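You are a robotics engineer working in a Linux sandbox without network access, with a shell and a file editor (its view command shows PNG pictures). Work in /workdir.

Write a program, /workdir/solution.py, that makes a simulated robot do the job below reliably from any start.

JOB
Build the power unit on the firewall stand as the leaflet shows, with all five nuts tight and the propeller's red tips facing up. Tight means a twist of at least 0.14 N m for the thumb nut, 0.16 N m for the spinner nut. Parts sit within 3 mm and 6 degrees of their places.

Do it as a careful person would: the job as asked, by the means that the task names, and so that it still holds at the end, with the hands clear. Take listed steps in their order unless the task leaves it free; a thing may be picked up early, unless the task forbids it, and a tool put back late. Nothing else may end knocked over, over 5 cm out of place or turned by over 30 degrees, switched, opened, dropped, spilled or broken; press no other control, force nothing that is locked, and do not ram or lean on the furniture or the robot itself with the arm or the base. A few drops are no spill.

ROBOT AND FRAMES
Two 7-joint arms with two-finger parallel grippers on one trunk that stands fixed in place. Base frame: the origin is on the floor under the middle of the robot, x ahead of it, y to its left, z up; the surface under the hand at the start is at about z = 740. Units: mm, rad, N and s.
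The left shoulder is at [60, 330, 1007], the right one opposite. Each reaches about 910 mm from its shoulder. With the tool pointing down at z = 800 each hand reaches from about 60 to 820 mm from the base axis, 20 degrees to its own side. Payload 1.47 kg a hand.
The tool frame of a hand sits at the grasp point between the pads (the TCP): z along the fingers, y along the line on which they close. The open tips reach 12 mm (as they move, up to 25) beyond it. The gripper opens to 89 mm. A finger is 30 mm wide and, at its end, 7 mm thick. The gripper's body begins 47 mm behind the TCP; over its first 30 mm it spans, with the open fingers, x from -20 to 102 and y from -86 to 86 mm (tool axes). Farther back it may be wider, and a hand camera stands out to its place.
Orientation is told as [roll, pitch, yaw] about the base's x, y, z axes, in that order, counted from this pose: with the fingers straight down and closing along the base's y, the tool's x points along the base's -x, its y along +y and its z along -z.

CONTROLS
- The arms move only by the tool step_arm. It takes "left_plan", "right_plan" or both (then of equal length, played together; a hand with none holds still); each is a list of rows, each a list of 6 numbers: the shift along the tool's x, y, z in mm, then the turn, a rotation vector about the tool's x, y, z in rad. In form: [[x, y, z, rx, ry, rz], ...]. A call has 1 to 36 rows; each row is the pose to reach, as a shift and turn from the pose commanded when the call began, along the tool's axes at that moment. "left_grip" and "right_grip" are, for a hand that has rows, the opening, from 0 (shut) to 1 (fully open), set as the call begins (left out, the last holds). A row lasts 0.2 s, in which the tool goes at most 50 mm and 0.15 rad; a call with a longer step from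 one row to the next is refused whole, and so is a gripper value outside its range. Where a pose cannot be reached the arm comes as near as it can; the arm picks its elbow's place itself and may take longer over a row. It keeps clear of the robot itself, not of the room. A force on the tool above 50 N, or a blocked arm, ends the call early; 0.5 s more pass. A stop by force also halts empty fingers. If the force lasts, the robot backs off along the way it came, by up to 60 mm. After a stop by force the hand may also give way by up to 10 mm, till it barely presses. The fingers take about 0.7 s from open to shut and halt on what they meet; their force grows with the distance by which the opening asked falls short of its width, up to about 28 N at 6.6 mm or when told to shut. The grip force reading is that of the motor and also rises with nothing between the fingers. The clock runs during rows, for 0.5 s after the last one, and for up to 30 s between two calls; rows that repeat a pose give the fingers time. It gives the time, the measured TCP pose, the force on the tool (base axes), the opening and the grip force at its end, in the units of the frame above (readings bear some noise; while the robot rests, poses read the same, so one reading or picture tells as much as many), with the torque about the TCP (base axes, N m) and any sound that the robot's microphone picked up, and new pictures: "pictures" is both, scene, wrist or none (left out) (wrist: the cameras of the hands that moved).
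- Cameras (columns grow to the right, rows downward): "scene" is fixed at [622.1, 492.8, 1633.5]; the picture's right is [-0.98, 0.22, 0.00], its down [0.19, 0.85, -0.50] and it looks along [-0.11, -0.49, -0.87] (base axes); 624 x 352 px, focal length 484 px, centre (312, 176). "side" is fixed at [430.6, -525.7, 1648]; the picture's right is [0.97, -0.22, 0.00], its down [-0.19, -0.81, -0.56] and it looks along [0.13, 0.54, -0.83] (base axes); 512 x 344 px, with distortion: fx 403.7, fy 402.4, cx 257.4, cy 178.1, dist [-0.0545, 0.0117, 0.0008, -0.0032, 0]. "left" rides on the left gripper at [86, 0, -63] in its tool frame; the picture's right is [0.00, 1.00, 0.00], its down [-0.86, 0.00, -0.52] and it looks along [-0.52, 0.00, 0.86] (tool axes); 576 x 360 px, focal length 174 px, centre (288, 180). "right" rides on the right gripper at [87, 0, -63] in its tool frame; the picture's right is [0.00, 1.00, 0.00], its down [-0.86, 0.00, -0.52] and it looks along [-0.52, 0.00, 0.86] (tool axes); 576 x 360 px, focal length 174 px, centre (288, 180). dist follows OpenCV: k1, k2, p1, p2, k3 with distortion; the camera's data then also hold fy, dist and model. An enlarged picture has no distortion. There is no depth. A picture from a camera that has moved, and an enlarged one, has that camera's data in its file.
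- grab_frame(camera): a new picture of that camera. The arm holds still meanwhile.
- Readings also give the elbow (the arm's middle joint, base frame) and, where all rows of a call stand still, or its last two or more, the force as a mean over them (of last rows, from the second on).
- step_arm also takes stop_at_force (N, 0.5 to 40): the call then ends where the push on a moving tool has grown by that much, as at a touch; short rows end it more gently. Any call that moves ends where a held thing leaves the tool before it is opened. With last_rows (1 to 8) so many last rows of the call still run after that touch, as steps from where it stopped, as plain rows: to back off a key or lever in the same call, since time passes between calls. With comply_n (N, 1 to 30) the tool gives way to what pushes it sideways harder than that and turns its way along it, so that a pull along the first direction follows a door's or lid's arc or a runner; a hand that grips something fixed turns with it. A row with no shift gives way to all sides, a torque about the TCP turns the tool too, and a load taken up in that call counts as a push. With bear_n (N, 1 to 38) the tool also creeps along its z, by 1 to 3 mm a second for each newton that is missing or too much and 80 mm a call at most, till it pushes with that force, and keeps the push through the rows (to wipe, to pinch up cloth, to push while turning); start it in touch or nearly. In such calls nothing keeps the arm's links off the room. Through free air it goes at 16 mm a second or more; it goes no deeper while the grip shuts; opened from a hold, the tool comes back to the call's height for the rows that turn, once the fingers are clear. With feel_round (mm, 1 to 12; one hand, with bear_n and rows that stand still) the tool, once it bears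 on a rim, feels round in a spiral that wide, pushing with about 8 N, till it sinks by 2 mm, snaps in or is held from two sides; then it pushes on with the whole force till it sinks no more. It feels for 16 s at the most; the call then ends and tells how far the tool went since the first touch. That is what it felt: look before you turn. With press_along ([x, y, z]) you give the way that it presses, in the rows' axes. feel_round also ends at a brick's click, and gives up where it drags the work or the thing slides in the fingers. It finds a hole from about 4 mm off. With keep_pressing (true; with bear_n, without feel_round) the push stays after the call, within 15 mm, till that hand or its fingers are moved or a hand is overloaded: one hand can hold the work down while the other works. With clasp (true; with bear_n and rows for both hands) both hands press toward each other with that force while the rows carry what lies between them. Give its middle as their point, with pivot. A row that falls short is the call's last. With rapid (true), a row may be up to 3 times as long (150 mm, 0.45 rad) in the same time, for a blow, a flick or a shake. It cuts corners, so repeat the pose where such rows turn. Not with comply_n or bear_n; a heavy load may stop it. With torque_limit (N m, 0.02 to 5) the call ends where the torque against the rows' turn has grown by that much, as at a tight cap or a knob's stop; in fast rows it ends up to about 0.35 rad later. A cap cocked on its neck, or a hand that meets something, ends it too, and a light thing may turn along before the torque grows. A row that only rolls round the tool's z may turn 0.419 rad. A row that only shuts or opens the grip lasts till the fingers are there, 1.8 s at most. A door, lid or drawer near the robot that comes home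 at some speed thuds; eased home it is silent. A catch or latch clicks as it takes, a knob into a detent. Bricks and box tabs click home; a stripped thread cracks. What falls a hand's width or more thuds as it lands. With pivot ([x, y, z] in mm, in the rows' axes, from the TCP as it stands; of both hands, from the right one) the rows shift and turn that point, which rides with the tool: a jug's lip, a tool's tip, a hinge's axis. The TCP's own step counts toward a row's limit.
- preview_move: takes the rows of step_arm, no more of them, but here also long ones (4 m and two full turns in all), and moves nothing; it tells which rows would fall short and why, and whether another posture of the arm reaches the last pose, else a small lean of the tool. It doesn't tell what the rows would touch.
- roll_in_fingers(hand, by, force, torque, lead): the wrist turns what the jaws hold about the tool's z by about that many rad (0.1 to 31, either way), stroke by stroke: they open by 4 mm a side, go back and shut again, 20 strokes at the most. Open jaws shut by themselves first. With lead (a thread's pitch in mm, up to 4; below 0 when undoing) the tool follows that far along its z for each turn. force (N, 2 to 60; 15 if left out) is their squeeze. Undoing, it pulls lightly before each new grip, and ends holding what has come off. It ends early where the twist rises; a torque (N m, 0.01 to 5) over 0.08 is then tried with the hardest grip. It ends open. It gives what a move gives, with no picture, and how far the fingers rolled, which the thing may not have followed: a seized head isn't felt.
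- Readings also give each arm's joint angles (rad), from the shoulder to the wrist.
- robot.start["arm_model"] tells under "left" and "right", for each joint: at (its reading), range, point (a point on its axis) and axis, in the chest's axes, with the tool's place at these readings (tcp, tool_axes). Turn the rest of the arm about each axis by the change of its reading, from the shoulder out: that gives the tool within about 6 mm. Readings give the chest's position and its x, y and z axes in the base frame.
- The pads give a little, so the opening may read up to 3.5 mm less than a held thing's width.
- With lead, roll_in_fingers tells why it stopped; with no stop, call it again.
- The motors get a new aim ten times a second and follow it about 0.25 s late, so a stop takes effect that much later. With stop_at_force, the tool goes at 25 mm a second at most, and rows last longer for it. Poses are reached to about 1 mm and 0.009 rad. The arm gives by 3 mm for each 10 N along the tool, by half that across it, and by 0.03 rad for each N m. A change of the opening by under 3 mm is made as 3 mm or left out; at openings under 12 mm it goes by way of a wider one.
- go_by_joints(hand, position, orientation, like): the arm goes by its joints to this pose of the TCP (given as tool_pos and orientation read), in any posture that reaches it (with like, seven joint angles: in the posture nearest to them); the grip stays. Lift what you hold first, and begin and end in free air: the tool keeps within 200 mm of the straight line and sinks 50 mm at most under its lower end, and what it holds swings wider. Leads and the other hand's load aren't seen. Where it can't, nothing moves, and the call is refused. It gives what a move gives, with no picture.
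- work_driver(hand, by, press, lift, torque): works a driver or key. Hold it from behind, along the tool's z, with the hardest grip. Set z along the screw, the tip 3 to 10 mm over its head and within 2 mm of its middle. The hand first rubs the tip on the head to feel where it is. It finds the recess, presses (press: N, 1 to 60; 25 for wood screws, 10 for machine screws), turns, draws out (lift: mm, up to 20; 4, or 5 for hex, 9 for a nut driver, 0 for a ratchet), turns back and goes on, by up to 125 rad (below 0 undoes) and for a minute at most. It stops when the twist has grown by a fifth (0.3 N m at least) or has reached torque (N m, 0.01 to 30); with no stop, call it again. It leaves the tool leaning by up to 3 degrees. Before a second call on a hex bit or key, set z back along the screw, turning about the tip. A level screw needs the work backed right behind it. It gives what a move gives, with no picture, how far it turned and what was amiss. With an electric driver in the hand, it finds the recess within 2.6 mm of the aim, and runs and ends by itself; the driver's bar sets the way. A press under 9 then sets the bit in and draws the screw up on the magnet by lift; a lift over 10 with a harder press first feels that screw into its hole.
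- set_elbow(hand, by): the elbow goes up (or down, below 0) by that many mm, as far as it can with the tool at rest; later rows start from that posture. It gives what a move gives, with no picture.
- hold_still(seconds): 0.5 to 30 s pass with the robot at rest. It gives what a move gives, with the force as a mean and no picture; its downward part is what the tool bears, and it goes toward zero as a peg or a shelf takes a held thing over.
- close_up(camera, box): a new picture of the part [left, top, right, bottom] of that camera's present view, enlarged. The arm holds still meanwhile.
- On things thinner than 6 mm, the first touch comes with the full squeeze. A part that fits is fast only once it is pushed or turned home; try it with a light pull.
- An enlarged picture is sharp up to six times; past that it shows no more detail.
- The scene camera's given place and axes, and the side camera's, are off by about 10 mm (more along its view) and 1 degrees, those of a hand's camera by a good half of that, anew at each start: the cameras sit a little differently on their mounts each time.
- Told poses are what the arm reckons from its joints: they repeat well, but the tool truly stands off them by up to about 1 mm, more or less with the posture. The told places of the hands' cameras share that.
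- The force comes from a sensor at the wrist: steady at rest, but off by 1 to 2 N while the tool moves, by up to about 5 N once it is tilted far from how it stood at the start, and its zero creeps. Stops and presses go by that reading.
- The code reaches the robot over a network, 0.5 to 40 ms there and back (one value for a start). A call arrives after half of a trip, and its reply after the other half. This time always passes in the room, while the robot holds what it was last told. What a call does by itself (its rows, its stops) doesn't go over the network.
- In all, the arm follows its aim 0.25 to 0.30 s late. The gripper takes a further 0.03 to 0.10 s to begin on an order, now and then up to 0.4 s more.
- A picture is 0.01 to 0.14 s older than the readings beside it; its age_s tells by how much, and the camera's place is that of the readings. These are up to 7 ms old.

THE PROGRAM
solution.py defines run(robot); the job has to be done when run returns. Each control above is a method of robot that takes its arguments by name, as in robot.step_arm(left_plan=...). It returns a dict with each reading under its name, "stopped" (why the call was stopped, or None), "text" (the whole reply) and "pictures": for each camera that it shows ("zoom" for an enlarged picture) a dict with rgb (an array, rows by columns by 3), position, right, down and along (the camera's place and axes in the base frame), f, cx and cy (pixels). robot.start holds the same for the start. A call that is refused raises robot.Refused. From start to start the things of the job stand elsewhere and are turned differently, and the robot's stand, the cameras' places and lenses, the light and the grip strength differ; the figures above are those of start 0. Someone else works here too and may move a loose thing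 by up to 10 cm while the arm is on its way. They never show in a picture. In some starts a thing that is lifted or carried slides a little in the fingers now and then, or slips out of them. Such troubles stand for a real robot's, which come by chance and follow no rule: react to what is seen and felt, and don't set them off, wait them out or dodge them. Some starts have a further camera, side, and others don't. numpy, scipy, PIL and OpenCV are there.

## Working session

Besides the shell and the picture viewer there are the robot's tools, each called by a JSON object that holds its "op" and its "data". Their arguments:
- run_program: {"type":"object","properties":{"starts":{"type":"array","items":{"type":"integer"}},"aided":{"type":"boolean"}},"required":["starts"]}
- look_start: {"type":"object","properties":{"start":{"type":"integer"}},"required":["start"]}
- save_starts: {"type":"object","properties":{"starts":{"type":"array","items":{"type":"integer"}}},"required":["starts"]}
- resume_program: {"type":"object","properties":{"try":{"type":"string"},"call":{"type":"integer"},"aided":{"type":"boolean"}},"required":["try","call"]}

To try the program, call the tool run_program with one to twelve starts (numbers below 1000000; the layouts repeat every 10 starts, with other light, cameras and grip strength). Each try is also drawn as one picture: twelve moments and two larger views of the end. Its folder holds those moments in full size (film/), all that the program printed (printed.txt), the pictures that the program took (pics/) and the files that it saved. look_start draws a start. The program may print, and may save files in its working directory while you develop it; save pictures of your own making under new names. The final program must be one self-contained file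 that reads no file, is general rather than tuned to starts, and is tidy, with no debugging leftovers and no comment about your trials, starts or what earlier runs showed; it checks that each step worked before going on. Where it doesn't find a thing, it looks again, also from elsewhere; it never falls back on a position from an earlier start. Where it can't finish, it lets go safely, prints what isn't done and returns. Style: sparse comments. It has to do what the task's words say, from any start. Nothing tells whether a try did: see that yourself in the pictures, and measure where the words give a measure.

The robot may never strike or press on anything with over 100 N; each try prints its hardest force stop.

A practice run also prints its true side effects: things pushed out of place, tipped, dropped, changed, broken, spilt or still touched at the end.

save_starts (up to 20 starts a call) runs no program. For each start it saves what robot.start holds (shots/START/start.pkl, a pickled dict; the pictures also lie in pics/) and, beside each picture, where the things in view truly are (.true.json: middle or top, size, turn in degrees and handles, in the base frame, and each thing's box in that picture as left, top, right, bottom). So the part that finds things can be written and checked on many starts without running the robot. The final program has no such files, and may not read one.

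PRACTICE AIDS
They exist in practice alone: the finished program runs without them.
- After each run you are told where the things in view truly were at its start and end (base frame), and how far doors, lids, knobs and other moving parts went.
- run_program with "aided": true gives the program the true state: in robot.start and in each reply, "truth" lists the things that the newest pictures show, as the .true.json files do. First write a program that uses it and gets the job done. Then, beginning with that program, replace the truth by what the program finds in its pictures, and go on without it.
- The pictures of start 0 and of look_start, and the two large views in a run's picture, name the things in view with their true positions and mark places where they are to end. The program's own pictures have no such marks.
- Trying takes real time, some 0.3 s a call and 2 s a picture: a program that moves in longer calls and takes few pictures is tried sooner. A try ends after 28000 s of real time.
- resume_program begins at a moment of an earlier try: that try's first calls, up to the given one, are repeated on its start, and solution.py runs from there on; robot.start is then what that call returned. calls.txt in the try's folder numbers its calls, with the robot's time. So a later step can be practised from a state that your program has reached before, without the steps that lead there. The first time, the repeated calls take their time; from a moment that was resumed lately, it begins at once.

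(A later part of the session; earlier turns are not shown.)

```bash
cd /workdir/dev && wc -l *.py && cat p1_core.py p2_hand.py
```

```text
    47 base0.py
    16 build.py
    17 data.py
    57 dbg.py
    23 fake.py
    61 fit0.py
    33 off.py
   267 p1_core.py
   149 p2_hand.py
    63 p3_stand.py
    85 p4_world.py
   219 p5_see.py
   252 p6_cell.py
   249 p7_grip.py
   262 p8_job.py
     5 pano.py
     9 shown.py
    15 t_cal.py
    35 t_fake.py
    46 t_find.py
    31 t_fk.py
    13 t_ik.py
    30 t_shape.py
    69 x1.py
   104 x2.py
    20 x3.py
     2 x4.py
  2179 total
"""Builds the power unit on the firewall stand. Lengths in mm, angles in rad, base frame."""
import contextlib
import itertools

import cv2
import numpy as np
from scipy.spatial.transform import Rotation

TABLE = 740.0
UP = np.array([0.0, 0.0, 1.0])
STRAIGHT_DOWN = np.diag([-1.0, 1.0, -1.0])

# Heights on the stand.
PLATE_Z, LIP_Z, WALL_Z, STUD_Z, MOTOR_Z, NUT_Z = 752.0, 788.0, 796.0, 836.0, 821.0, 824.0
DRIVER_Z, PROP_Z, WASHER_Z, SPINNER_Z, SHAFT_Z = 874.0, 884.0, 896.0, 900.0, 914.0
STUD_CIRCLE = 60.0


class Failed(Exception):
    """A step did not work out."""


# ---------------------------------------------------------------- geometry

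def rot(vector):
    return Rotation.from_rotvec(vector).as_matrix()


def rotvec(matrix):
    return Rotation.from_matrix(matrix).as_rotvec()


def rot_z(angle):
    c, s = np.cos(angle), np.sin(angle)
    return np.array([[c, -s, 0.0], [s, c, 0.0], [0.0, 0.0, 1.0]])


def rot_y(angle):
    c, s = np.cos(angle), np.sin(angle)
    return np.array([[c, 0.0, s], [0.0, 1.0, 0.0], [-s, 0.0, c]])


def tool_axes(yaw, lean):
    """Fingers down, closing line level; a positive lean raises the camera's side."""
    return rot_z(yaw) @ rot_y(lean) @ STRAIGHT_DOWN


def wrap(angle, period=2 * np.pi):
    return (angle + period / 2) % period - period / 2


def heading(angle):
    return np.array([np.cos(angle), np.sin(angle), 0.0])


def bearing(vector):
    return np.arctan2(vector[1], vector[0])


def unit(vector):
    return vector / np.linalg.norm(vector, axis=-1, keepdims=True)


def at_height(point, z):
    return np.array([point[0], point[1], z], float)


def apart(a, b):
    return np.hypot(a[0] - b[0], a[1] - b[1])


def lifted(pose, by):
    return pose + np.r_[by, 0, 0]


def square_grid(half, step):
    ticks = np.arange(-half, half + step / 2, step)
    return np.stack(np.broadcast_arrays(ticks[:, None], ticks, 0.0), axis=-1)


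def level_grid(half, step):
    return square_grid(half, step).reshape(-1, 3)


# ---------------------------------------------------------------- pictures and edge fitting

PAINTS = {  # tints, less that of the mat
    "mat": (0.0, 0.0), "grey": (0.15, 0.1), "slate": (0.04, 0.22), "blue": (-0.05, 0.45), "red": (1.2, 0.0),
    "pale": (0.27, -0.15), "brown": (0.48, -0.24), "blade": (0.36, -0.36), "brass": (0.36, -0.75),
    "yellow": (0.4, -1.6)}


def tint(colours):
    """Log ratios of red and of blue to green."""
    logs = np.log(colours + 6.0)
    return logs[..., ::2] - logs[..., 1:2]


class View:
    """A picture and its camera; mount is the camera's shift and turn from where it is told to be."""

    def __init__(self, picture, mount, mat=None):
        self.rgb = np.asarray(picture["rgb"])
        self.image = cv2.GaussianBlur(self.rgb.astype(np.float32), (0, 0), 0.8)
        self.size = np.array(self.rgb.shape[1::-1])
        self.f = picture["f"]
        self.centre = np.array([picture["cx"], picture["cy"]]) - 0.5
        self.told_eye = np.array(picture["position"], float)
        axes = np.column_stack([picture[k] for k in ("right", "down", "along")])
        self.told_axes = Rotation.from_matrix(axes).as_matrix()
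        self.remount(mount)
        self.mat = self.mat_tint() if mat is None else mat
        self.labels, self.masks = None, {}

    def mat_tint(self):
        points = level_grid(300, 4) + [560, 0, TABLE]
        colours = self.colours(points[self.inside(self.project(points))])
        tints = tint(colours[colours[:, 1] > 45])
        rough = np.median(tints[tints[:, 0] < np.percentile(tints[:, 0], 25)], axis=0)
        return np.median(tints[np.linalg.norm(tints - rough, axis=1) < 0.08], axis=0)

    def paint(self, name):
        """Where the picture has one of the PAINTS, or steel, a light grey. Glare may be any bright material."""
        if self.labels is None:
            tints, paints = tint(self.image) - self.mat, np.array(list(PAINTS.values()))
            self.labels = np.argmax(tints @ paints.T - np.sum(paints ** 2, axis=1) / 2, axis=2)
        if name not in self.masks:
            if name == "steel":
                mask = (self.labels == list(PAINTS).index("grey")) & (self.image[..., 1] > 42)
            else:
                mask = self.labels == list(PAINTS).index(name)
            glare = (self.image[..., 1] > 238) & (name in ("steel", "brass", "pale"))
            self.masks[name] = (mask | glare).astype(np.float32)
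        return self.masks[name]

    def remount(self, mount):
        self.eye = self.told_eye + self.told_axes @ mount[:3]
        self.axes = self.told_axes @ rot(mount[3:6])

    def project(self, points):
        q = (np.asarray(points, float) - self.eye) @ self.axes
        return self.centre + self.f * q[..., :2] / np.maximum(q[..., 2:], 1.0)

    def on_level(self, pixels, z):
        pixels = (np.asarray(pixels, float) - self.centre) / self.f
        ray = np.concatenate([pixels, np.ones_like(pixels[..., :1])], -1) @ self.axes.T
        return self.eye + ray * (z - self.eye[2]) / ray[..., 2:]

    def scale(self, point):
        return self.f / max((point - self.eye) @ self.axes[:, 2], 1.0)

    def inside(self, pixels, margin=4):
        return np.all((pixels > margin) & (pixels < self.size - 1 - margin), axis=-1)

    def sample(self, pixels, paint=None):
        """The colours at pixels, or how much of a paint is there."""
        image = self.image if paint is None else self.paint(paint)
        grid = np.asarray(pixels, np.float32)
        flat = grid.reshape(1, -1, 2) if grid.ndim < 3 else grid
        values = cv2.remap(image, flat[..., 0], flat[..., 1], cv2.INTER_LINEAR, borderMode=cv2.BORDER_REPLICATE)
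        return values.reshape(grid.shape[:-1] + image.shape[2:])

    def colours(self, points):
        return self.sample(self.project(points))

    def blobs(self, paint, radius, centre, half):
        """The points of the level through centre where a paint makes a blob of about that radius, best first."""
        step = radius / 6
        points = square_grid(half, step) + centre
        pixels = self.project(points)
        mask = self.sample(pixels, paint) * self.inside(pixels, 1)
        score = spread_over(mask, disc(6)) - 0.7 * spread_over(mask, disc(11) - disc(8))
        peak = (score > 0.25) & (score == cv2.dilate(score, np.ones((13, 13))))
        return points[peak][np.argsort(-score[peak])]


def disc(radius):
    ticks = np.arange(-12, 13)
    return np.clip(radius + 0.5 - np.hypot(ticks[:, None], ticks), 0, 1).astype(np.float32)


def spread_over(image, kernel):
    return cv2.filter2D(image.astype(np.float32), -1, kernel / kernel.sum(), borderType=cv2.BORDER_CONSTANT)


def arc(centre, radius, count, middle=0.0, half=np.pi):
    """Outline samples as rows of point and tangent; the inside lies left of the tangent."""
    a = middle + half * (2 * (np.arange(count) + 0.5) / count - 1)
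    c, s = np.cos(a), np.sin(a)
    return np.column_stack([centre + radius * np.column_stack([c, s, 0 * a]), -s, c, 0 * a])


def line(start, end, count):
    start, end = np.asarray(start, float), np.asarray(end, float)
    t = (np.arange(count)[:, None] + 0.5) / count
    return np.hstack([start + t * (end - start), np.tile(unit(end - start), (count, 1))])


def flipped(outline):
    return outline * [1, 1, 1, -1, -1, -1]


def placed(outline, origin, axes):
    return np.hstack([outline[:, :3] @ axes.T + origin, outline[:, 3:] @ axes.T])


def outline_pixels(view, outline):
    """Where an outline lies in a picture: pixels, tangents and outward normals."""
    pixels = view.project(outline[:, :3])
    along = view.project(outline[:, :3] + 0.1 * outline[:, 3:]) - pixels
    along /= np.linalg.norm(along, axis=1, keepdims=True) + 1e-9
    return pixels, along, np.column_stack([-along[:, 1], along[:, 0]])


def find_edges(view, outline, reach, contrast=None):
    """The edge next to each sample. contrast: colour weights that grow from outside to inside."""
    pixels, along, normal = outline_pixels(view, outline)
    steps = np.arange(-reach - 1, reach + 1.01, 0.5)
    grid = pixels[:, None] + normal[:, None] * steps[:, None]
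    profile = sum(view.sample(grid + k * along[:, None]) for k in (-1.5, 0.0, 1.5)) / 3
    slope = profile[:, :-2] - profile[:, 2:]
    slope = np.linalg.norm(slope, axis=2) if contrast is None else np.maximum(slope @ contrast, 0)
    middle, steps = slope[:, 1:-1], steps[2:-2]
    peak = (middle >= slope[:, 2:]) & (middle > slope[:, :-2])
    best = np.argmax(peak * np.sqrt(middle) * np.exp(-0.5 * (steps / reach) ** 2), axis=1)
    rows = np.arange(len(pixels))
    a, b, c = (slope[rows, best + k] for k in range(3))
    offset = steps[best] + 0.5 * np.clip(0.5 * (a - c) / (a - 2 * b + c - 1e-9), -1, 1)
    good = peak[rows, best] & (b > 2.5) & view.inside(pixels)
    return pixels + normal * offset[:, None], normal, good * np.minimum(b / 8, 1.0)


def fit_outline(views, model, start, spread, reaches, contrast=None, tolerance=0.9):
    """Fits model(parameters, view) to the pictures' edges; spread is how far each parameter may be off.

    Gives the parameters and the share of the samples in view that lie on an edge.
    """
    start, spread = np.array(start, float), np.array(spread, float)
    x = np.zeros(len(start))
    for reach in reaches:
        edges = [find_edges(v, model(start + x * spread, v), reach, contrast) for v in views]
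        found, normal, trust = (np.concatenate(part) for part in zip(*edges))

        def misfit(x):
            pixels = [v.project(model(start + x * spread, v)[:, :3]) for v in views]
            return np.sum((np.concatenate(pixels) - found) * normal, axis=1)

        miss = misfit(x)
        slopes = np.column_stack([(misfit(x + 0.01 * e) - miss) / 0.01 for e in np.eye(len(x))])
        step = np.zeros(len(x))
        for width in reach * np.array([1.0, 0.6, 0.4, 0.25, 0.25, 0.25]):
            weight = trust / (1 + ((miss + slopes @ step) / width) ** 2) ** 2
            weighted = slopes.T * weight
            step = np.linalg.solve(weighted @ slopes + np.eye(len(x)), -weighted @ miss - x)
        x = x + step
    on_edge = (np.abs(misfit(x)) < tolerance) & (trust > 0)
    in_view = sum(v.inside(v.project(model(start + x * spread, v)[:, :3])).sum() for v in views)
    return start + x * spread, on_edge.sum() / max(in_view, 1)


def edge_scores(view, outline, shifts, gap, contrast=None):
    """How well an outline lies on edges at each of the shifts."""
    _, _, normal = outline_pixels(view, outline)
    pixels = view.project(outline[None, :, :3] + shifts[:, None])
    step = view.sample(pixels - gap * normal) - view.sample(pixels + gap * normal)
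    step = np.linalg.norm(step, axis=2) if contrast is None else np.maximum(step @ contrast, 0)
    return np.mean(step / (step + 15.0) * view.inside(pixels, 1), axis=1)


# ---------------------------------------------------------------- the hands

FULL_OPEN = 89.0


def tip_depth(opening):
    """How far the fingertips stand out beyond the TCP."""
    return np.sqrt(55.0 ** 2 - (opening / 2 - 9.0) ** 2) - 30.0


class Arm:
    """The kinematics of one arm."""

    def __init__(self, start, name):
        model, chest = start["arm_model"][name], np.array(start["chest position"])
        self.side = 1 if name == "left" else -1
        self.home, self.limits = np.array(model["at"]), np.array(model["range"]).T
        self.pivots, self.ways = np.array(model["point"]) + chest, unit(np.array(model["axis"]))
        self.tool = np.array(model["tcp"]) + chest, np.array(model["tool_axes"]).T
        self.shoulder = self.pivots[0]
        self.parking = self.shoulder + [330, 60 * self.side, 20]

    def frames(self, joints):
        """The TCP, the tool's axes, and a point on each joint's axis with its direction."""
        axes, origin, pivots, ways = np.eye(3), np.zeros(3), [], []
        for pivot, way, turn in zip(self.pivots, self.ways, rot(self.ways * (joints - self.home)[:, None])):
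            pivots.append(axes @ pivot + origin)
            ways.append(axes @ way)
            axes = axes @ turn
            origin = pivots[-1] - axes @ pivot
        return axes @ self.tool[0] + origin, axes @ self.tool[1], np.array(pivots), np.array(ways)

    def outward(self, point):
        """The yaw at which the camera is on the far side of point and the wrist's roll is centred."""
        return bearing(point - self.shoulder) + self.side * np.pi

    def solve(self, pose, joints=None):
        """The joints for a pose, nearest to those given or else with the elbow up; None if out of reach."""
        goal, free = tool_axes(*pose[3:]), np.ones(7)
        if np.linalg.norm(pose[:3] - 246.7 * goal[:, 2] - self.shoulder) > 722:
            return None
        if joints is None:
            free[2] = 0.0
            turn = wrap(pose[3] - self.outward(pose[:3]))
            joints = np.array([-self.side * bearing(pose[:3] - self.shoulder), 0.1, 0, 1.7, 0, 1.2, self.side * turn])
        for _ in range(20):
            tcp, axes, pivots, ways = self.frames(joints)
            error = np.r_[(pose[:3] - tcp) / 300, rotvec(goal @ axes.T)]
            if np.abs(error).max() < 1e-3:
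                return joints
            slopes = np.vstack([np.cross(ways, tcp - pivots).T / 300, ways.T]) * free
            step = slopes.T @ np.linalg.solve(slopes @ slopes.T + 1e-4 * np.eye(6), error)
            joints = np.clip(joints + step * min(1.0, 0.35 / np.abs(step).max()), *self.limits)
        return None

    def slack(self, joints, wrist):
        """How far the arm is from being stretched or at a joint's end, roughly in mm."""
        ends = min((joints - self.limits[0]).min(), (self.limits[1] - joints).min())
        return min(646.0 - np.linalg.norm(wrist - self.shoulder), 150 * (ends - 0.05))


class Hand(Arm):
    """An arm with its gripper and camera. A pose is x, y, z, yaw and lean."""

    def __init__(self, robot, name):
        super().__init__(robot.start, name)
        self.robot, self.name = robot, name
        self.mount, self.stand = np.zeros(6), None
        self.read(robot.start)
        self.lens = View(robot.start["pictures"][name], self.mount)
        self.lens_place = self.axes.T @ (self.lens.told_eye - self.tcp)
        self.lens_axes = self.axes.T @ self.lens.told_axes

    def read(self, reply):
        self.reply = reply
        self.tcp = np.array(self.reading("tool_pos"), float)
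        self.axes = Rotation.from_euler("xyz", self.reading("orientation")).as_matrix() @ STRAIGHT_DOWN
        self.pose = np.r_[self.tcp, bearing(self.axes[:, 1]) - np.pi / 2, np.arctan2(self.axes[2, 0], -self.axes[2, 2])]
        self.joints = np.array(self.reading("joint angles"))
        self.opening = self.reading("opening")
        self.force = np.array(self.reply.get(self.name + "_mean force", self.reading("force")), float)
        self.torque = np.array(self.reading("ft_torque"), float)
        self.stopped = reply["stopped"]

    def reading(self, what):
        return self.reply[f"{self.name}_{what}"]

    def play(self, poses, opening=None, **options):
        options[self.name + "_plan"] = [
            [float(x) for x in np.r_[self.axes.T @ (p[:3] - self.tcp), rotvec(self.axes.T @ tool_axes(*p[3:]))]]
            for p in poses]
        if opening is not None:
            options[self.name + "_grip"] = float(np.clip(opening / FULL_OPEN, 0, 1))
        self.read(self.robot.step_arm(**options))

    def move(self, goal, opening=None, pace=42.0, **options):
        """Goes along a straight line, pace mm a row, with yaw and lean changing evenly."""
        way = goal - self.pose
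        way[3] = wrap(way[3])
        count = int(np.ceil(max(np.linalg.norm(way[:3]) / pace, np.linalg.norm(way[3:]) / 0.135, 1)))
        poses = [self.pose + way * (i + 1) / count for i in range(count)]
        for first in range(0, count, 35):
            rows = poses[first:first + 35]
            self.play(rows + rows[-1:], opening, **options)
            if self.stopped:
                break

    def shift(self, by, opening=None, **options):
        self.move(self.pose + np.r_[by, 0, 0], opening, **options)

    def grip(self, opening):
        self.play([self.pose], opening)

    def twist(self, point, readings=1):
        """The torque on the tool about the upright line through point."""
        values = []
        for count in range(readings):
            if count:
                self.read(self.robot.hold_still(seconds=0.5))
            values.append(self.torque[2] + np.cross(self.tcp - point, self.force)[2] / 1000)
        return np.mean(values)

    def swing(self, goal, joints):
        angles = Rotation.from_matrix(tool_axes(*goal[3:]) @ STRAIGHT_DOWN).as_euler("xyz")
        self.read(self.robot.go_by_joints(hand=self.name, position=goal[:3].tolist(),
                                          orientation=angles.tolist(), like=joints.tolist()))

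    def look(self, point=None, width=None):
        """A picture from the hand's camera, enlarged so that its height spans width around point."""
        if point is None:
            return View(self.robot.grab_frame(camera=self.name)["pictures"][self.name], self.mount, self.lens.mat)
        lens = self.lens
        lens.told_eye = self.tcp + self.axes @ self.lens_place
        lens.told_axes = self.axes @ self.lens_axes
        lens.remount(self.mount)
        half = lens.size / 2 / np.clip(lens.size[1] / (width * lens.scale(point)), 1.02, 6.0)
        middle = np.clip(lens.project(point), half, lens.size - half)
        box = [float(x) for x in np.r_[middle - half, middle + half]]
        return View(self.robot.close_up(camera=self.name, box=box)["pictures"]["zoom"], self.mount, self.lens.mat)

    def panorama(self):
        """The view ahead of the fingers, put together from four enlarged pictures."""
        width, height = self.lens.size / 3
        tiles = [[self.robot.close_up(camera=self.name, box=[x * width, y * height, (x + 1) * width, (y + 1) * height])
                  ["pictures"]["zoom"] for x in (0.5, 1.5)] for y in (0, 1)]
        rgb = np.vstack([np.hstack([tile["rgb"] for tile in row]) for row in tiles])
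        return View(dict(tiles[0][0], rgb=rgb), self.mount, self.lens.mat)
```

```bash
cd /workdir/dev && cat p3_stand.py p4_world.py
```

```text
# ---------------------------------------------------------------- seeing the stand

BRIGHTER = np.array([0.7, 0.7, 0.1])


def stand_outline(pose, view, bare=True):
    """The firewall's two rims and, while it is bare, its brackets. pose: x, y, lift, yaw."""
    axes = rot_z(pose[3])
    eye = (view.eye - pose[:3]) @ axes
    lip = arc(LIP_Z * UP, 81.0, 120)
    lip[:, 2] -= 6.0 * (lip[:, :2] @ eye[:2] > 81.0 ** 2)
    parts = [lip, arc(WALL_Z * UP, 72.0, 90)]
    corners = np.array([[17.5, 12], [17.5, 31.5], [-17.5, 31.5], [-17.5, 12], [-14.5, 12],
                        [-14.5, 28.5], [14.5, 28.5], [14.5, 12], [17.5, 12]])
    for sign in (1, -1) * bare:
        for a, b in zip(sign * corners[:-1], sign * corners[1:]):
            facing = (b[1] - a[1]) * (eye[0] - a[0]) > (b[0] - a[0]) * (eye[1] - a[1])
            z = WALL_Z + (0.0 if facing else 5.0)
            parts.append(flipped(line([*a, z], [*b, z], int(apart(a, b) / 2))))
    return placed(np.vstack(parts), pose[:3], axes)


def spot_stand(view, near, within):
    """The pose of the bare stand, from the pale disc and the brackets on it, or None."""
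    lifts = np.outer(np.linspace(-1, 1, 11), [0, 0, 15, 0])
    turns = np.outer(np.linspace(-1, 1, 31), [0, 0, 0, 0.8])
    for centre in view.blobs("pale", 78, at_height(near, LIP_Z + 3), within + 130)[:2]:
        pose, scale = np.r_[centre[:2], 0, 0], view.scale(centre)
        for half, step, changes in ((24, 2.4, lifts), (4, 1.0, turns), (4, 1.0, lifts / 3)):
            shifts = level_grid(half, step)
            scores = np.array([edge_scores(view, stand_outline(pose + change, view), shifts, max(1.5, step * scale),
                                           BRIGHTER) for change in changes])
            change, shift = np.unravel_index(np.argmax(scores), scores.shape)
            pose = pose + changes[change] + np.r_[shifts[shift], 0]
        pose, share = fit_outline([view], stand_outline, pose, [5, 5, 8, 0.05], (3, 3, 2.5, 2, 2), BRIGHTER)
        if share > 0.5:
            return pose
    return None


def calibrate(views, poses):
    """The camera's mount and the stand's pose that explain several pictures at once."""
    outlines = [stand_outline(pose, view) for view, pose in zip(views, poses)]
    pixels = [view.project(outline[::9, :3]) for view, outline in zip(views, outlines)]
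    spread = np.array([6, 6, 6, 0.012, 0.012, 0.012, 30, 30, 0.2, 0.1])

    def model(x, view):
        view.remount(x[:6])
        return stand_outline(x[6:], view)

    def misfit(x):
        return np.concatenate([(v.project(model(x, v)[::9, :3]) - p).ravel() for v, p in zip(views, pixels)])

    x = np.r_[np.zeros(6), np.median(poses, axis=0) * [1, 1, 0, 1]]
    for _ in range(3):
        miss = misfit(x)
        slopes = np.column_stack([(misfit(x + 0.01 * spread * e) - miss) / 0.01 for e in np.eye(10)])
        x = x - spread * np.linalg.solve(slopes.T @ slopes + 25 * np.eye(10), slopes.T @ miss)
    x[8] = 0.0
    x, share = fit_outline(views, model, x, spread * np.r_[np.ones(8), 0.01, 1], (4, 3, 2, 2), BRIGHTER)
    return x[:6], x[6:], share


# ---------------------------------------------------------------- keeping clear

class Solid:
    """An upright cylinder or tube (one size) or box (two half sizes) from z = low to high."""

    def __init__(self, centre, size, low, high, yaw=0.0, bore=-np.inf):
        self.centre, self.size, self.yaw = np.array(centre[:2], float), np.atleast_1d(size), yaw
        self.low, self.high, self.bore = low, high, bore
        self.radius = np.linalg.norm(self.size)

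    def distance(self, points):
        flat = points[:, :2] - self.centre
        if len(self.size) == 1:
            out = np.hypot(flat[:, 0], flat[:, 1])
            side = np.maximum(out - self.radius, self.bore - out)
        else:
            over = np.abs(flat @ rot_z(self.yaw)[:2, :2]) - self.size
            side = np.hypot(*np.maximum(over, 0).T) + np.minimum(over.max(axis=1), 0)
        level = np.maximum(self.low - points[:, 2], points[:, 2] - self.high)
        return np.hypot(np.maximum(side, 0), np.maximum(level, 0)) + np.minimum(np.maximum(side, level), 0)

    def points(self):
        if len(self.size) == 1:
            flat = arc(np.zeros(3), self.radius, int(self.radius / 2) + 6)[:, :3]
        else:
            flat = shell([0, 0, 0], [0, 0, 0.1], self.size, self.size, 12) @ rot_z(self.yaw).T
        return np.vstack([flat + [*self.centre, z] for z in (self.low, (self.low + self.high) / 2, self.high)])


def shell(start, end, near, far, step):
    """Points on a tapering bar from start to end; near and far are its half sizes at the two ends."""
    start, end = np.array(start, float), np.array(end, float)
    way = unit(end - start)
    first = unit(np.cross([0, 1, 0], way)) if abs(way[0]) > 0.1 else np.array([1.0, 0, 0])
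    second = np.cross(way, first)
    count = int(np.linalg.norm(end - start) / step) + 2
    points = []
    for i, t in enumerate(np.linspace(0, 1, count)):
        a, b = (1 - t) * np.array(near) + t * np.array(far)
        u, v = np.meshgrid(np.linspace(-a, a, int(2 * a / step) + 2), np.linspace(-b, b, int(2 * b / step) + 2))
        keep = (np.abs(u) == a) | (np.abs(v) == b) | (i in (0, count - 1))
        points.append(start + t * (end - start) + u[keep, None] * first + v[keep, None] * second)
    return np.vstack(points)


HAND_BODY = np.vstack([
    shell([0, 0, -47], [0, 0, -85], (21, 50), (27, 50), 7),
    shell([0, 0, -85], [0, 0, -185], (27, 50), (37, 42), 16),
    shell([0, 0, -185], [0, 0, -290], (42, 42), (48, 48), 24),
    shell([-44, 0, -78], [-44, 0, -120], (12, 17), (12, 17), 12),
    shell([86, 0, -60], [99, 0, -86], (20, 20), (20, 20), 10),
    shell([86, 0, -84], [37, 0, -125], (7, 7), (7, 7), 14)])
FINGER_SHAPES = {}


def hand_shape(opening):
    """Points on the hand in its tool frame."""
    opening = 2 * int(round(opening / 2))
    if opening not in FINGER_SHAPES:
        y, tip = opening / 2, tip_depth(opening)
        elbow = [0, 44 + 0.38 * opening, -40 - 0.0033 * opening ** 2]
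        finger = np.vstack([
            shell([0, y + 3.7, tip], [0, y + 3.7, tip - 40], (15.3, 3.7), (15.3, 3.7), 4),
            shell([0, y + 10.5, tip - 7], [0, y + 10.5, tip - 48], (12, 3.5), (14, 3.5), 5),
            shell([0, y + 7, tip - 48], [0, 20, -50], (14, 7), (14, 7), 7),
            shell([0, y + 9, tip - 46], elbow, (7, 7), (7, 8), 5),
            shell(elbow, [0, 40, -85], (7, 8), (7, 8), 6)])
        FINGER_SHAPES[opening] = np.vstack([finger, finger * [1, -1, 1], HAND_BODY])
    return FINGER_SHAPES[opening]


def clearance(points, solids, easel):
    """The least distance of points from the solids and the easel, up to 30 mm."""
    local = (points - easel[:3]) @ rot_z(easel[3])
    board = np.maximum((136 - local[:, 0]) * 0.915 + np.maximum(local[:, 2] - 815, 0) * 0.4,
                       np.abs(local[:, 1]) - 222)
    least = min(30.0, board.min())
    low, high = points.min(axis=0), points.max(axis=0)
    for solid in solids:
        margin = solid.radius + least
        if solid.high + least > low[2] and np.all((solid.centre > low[:2] - margin) & (solid.centre < high[:2] + margin)):
            least = min(least, solid.distance(points[points[:, 2] < solid.high + least]).min())
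    return least
```

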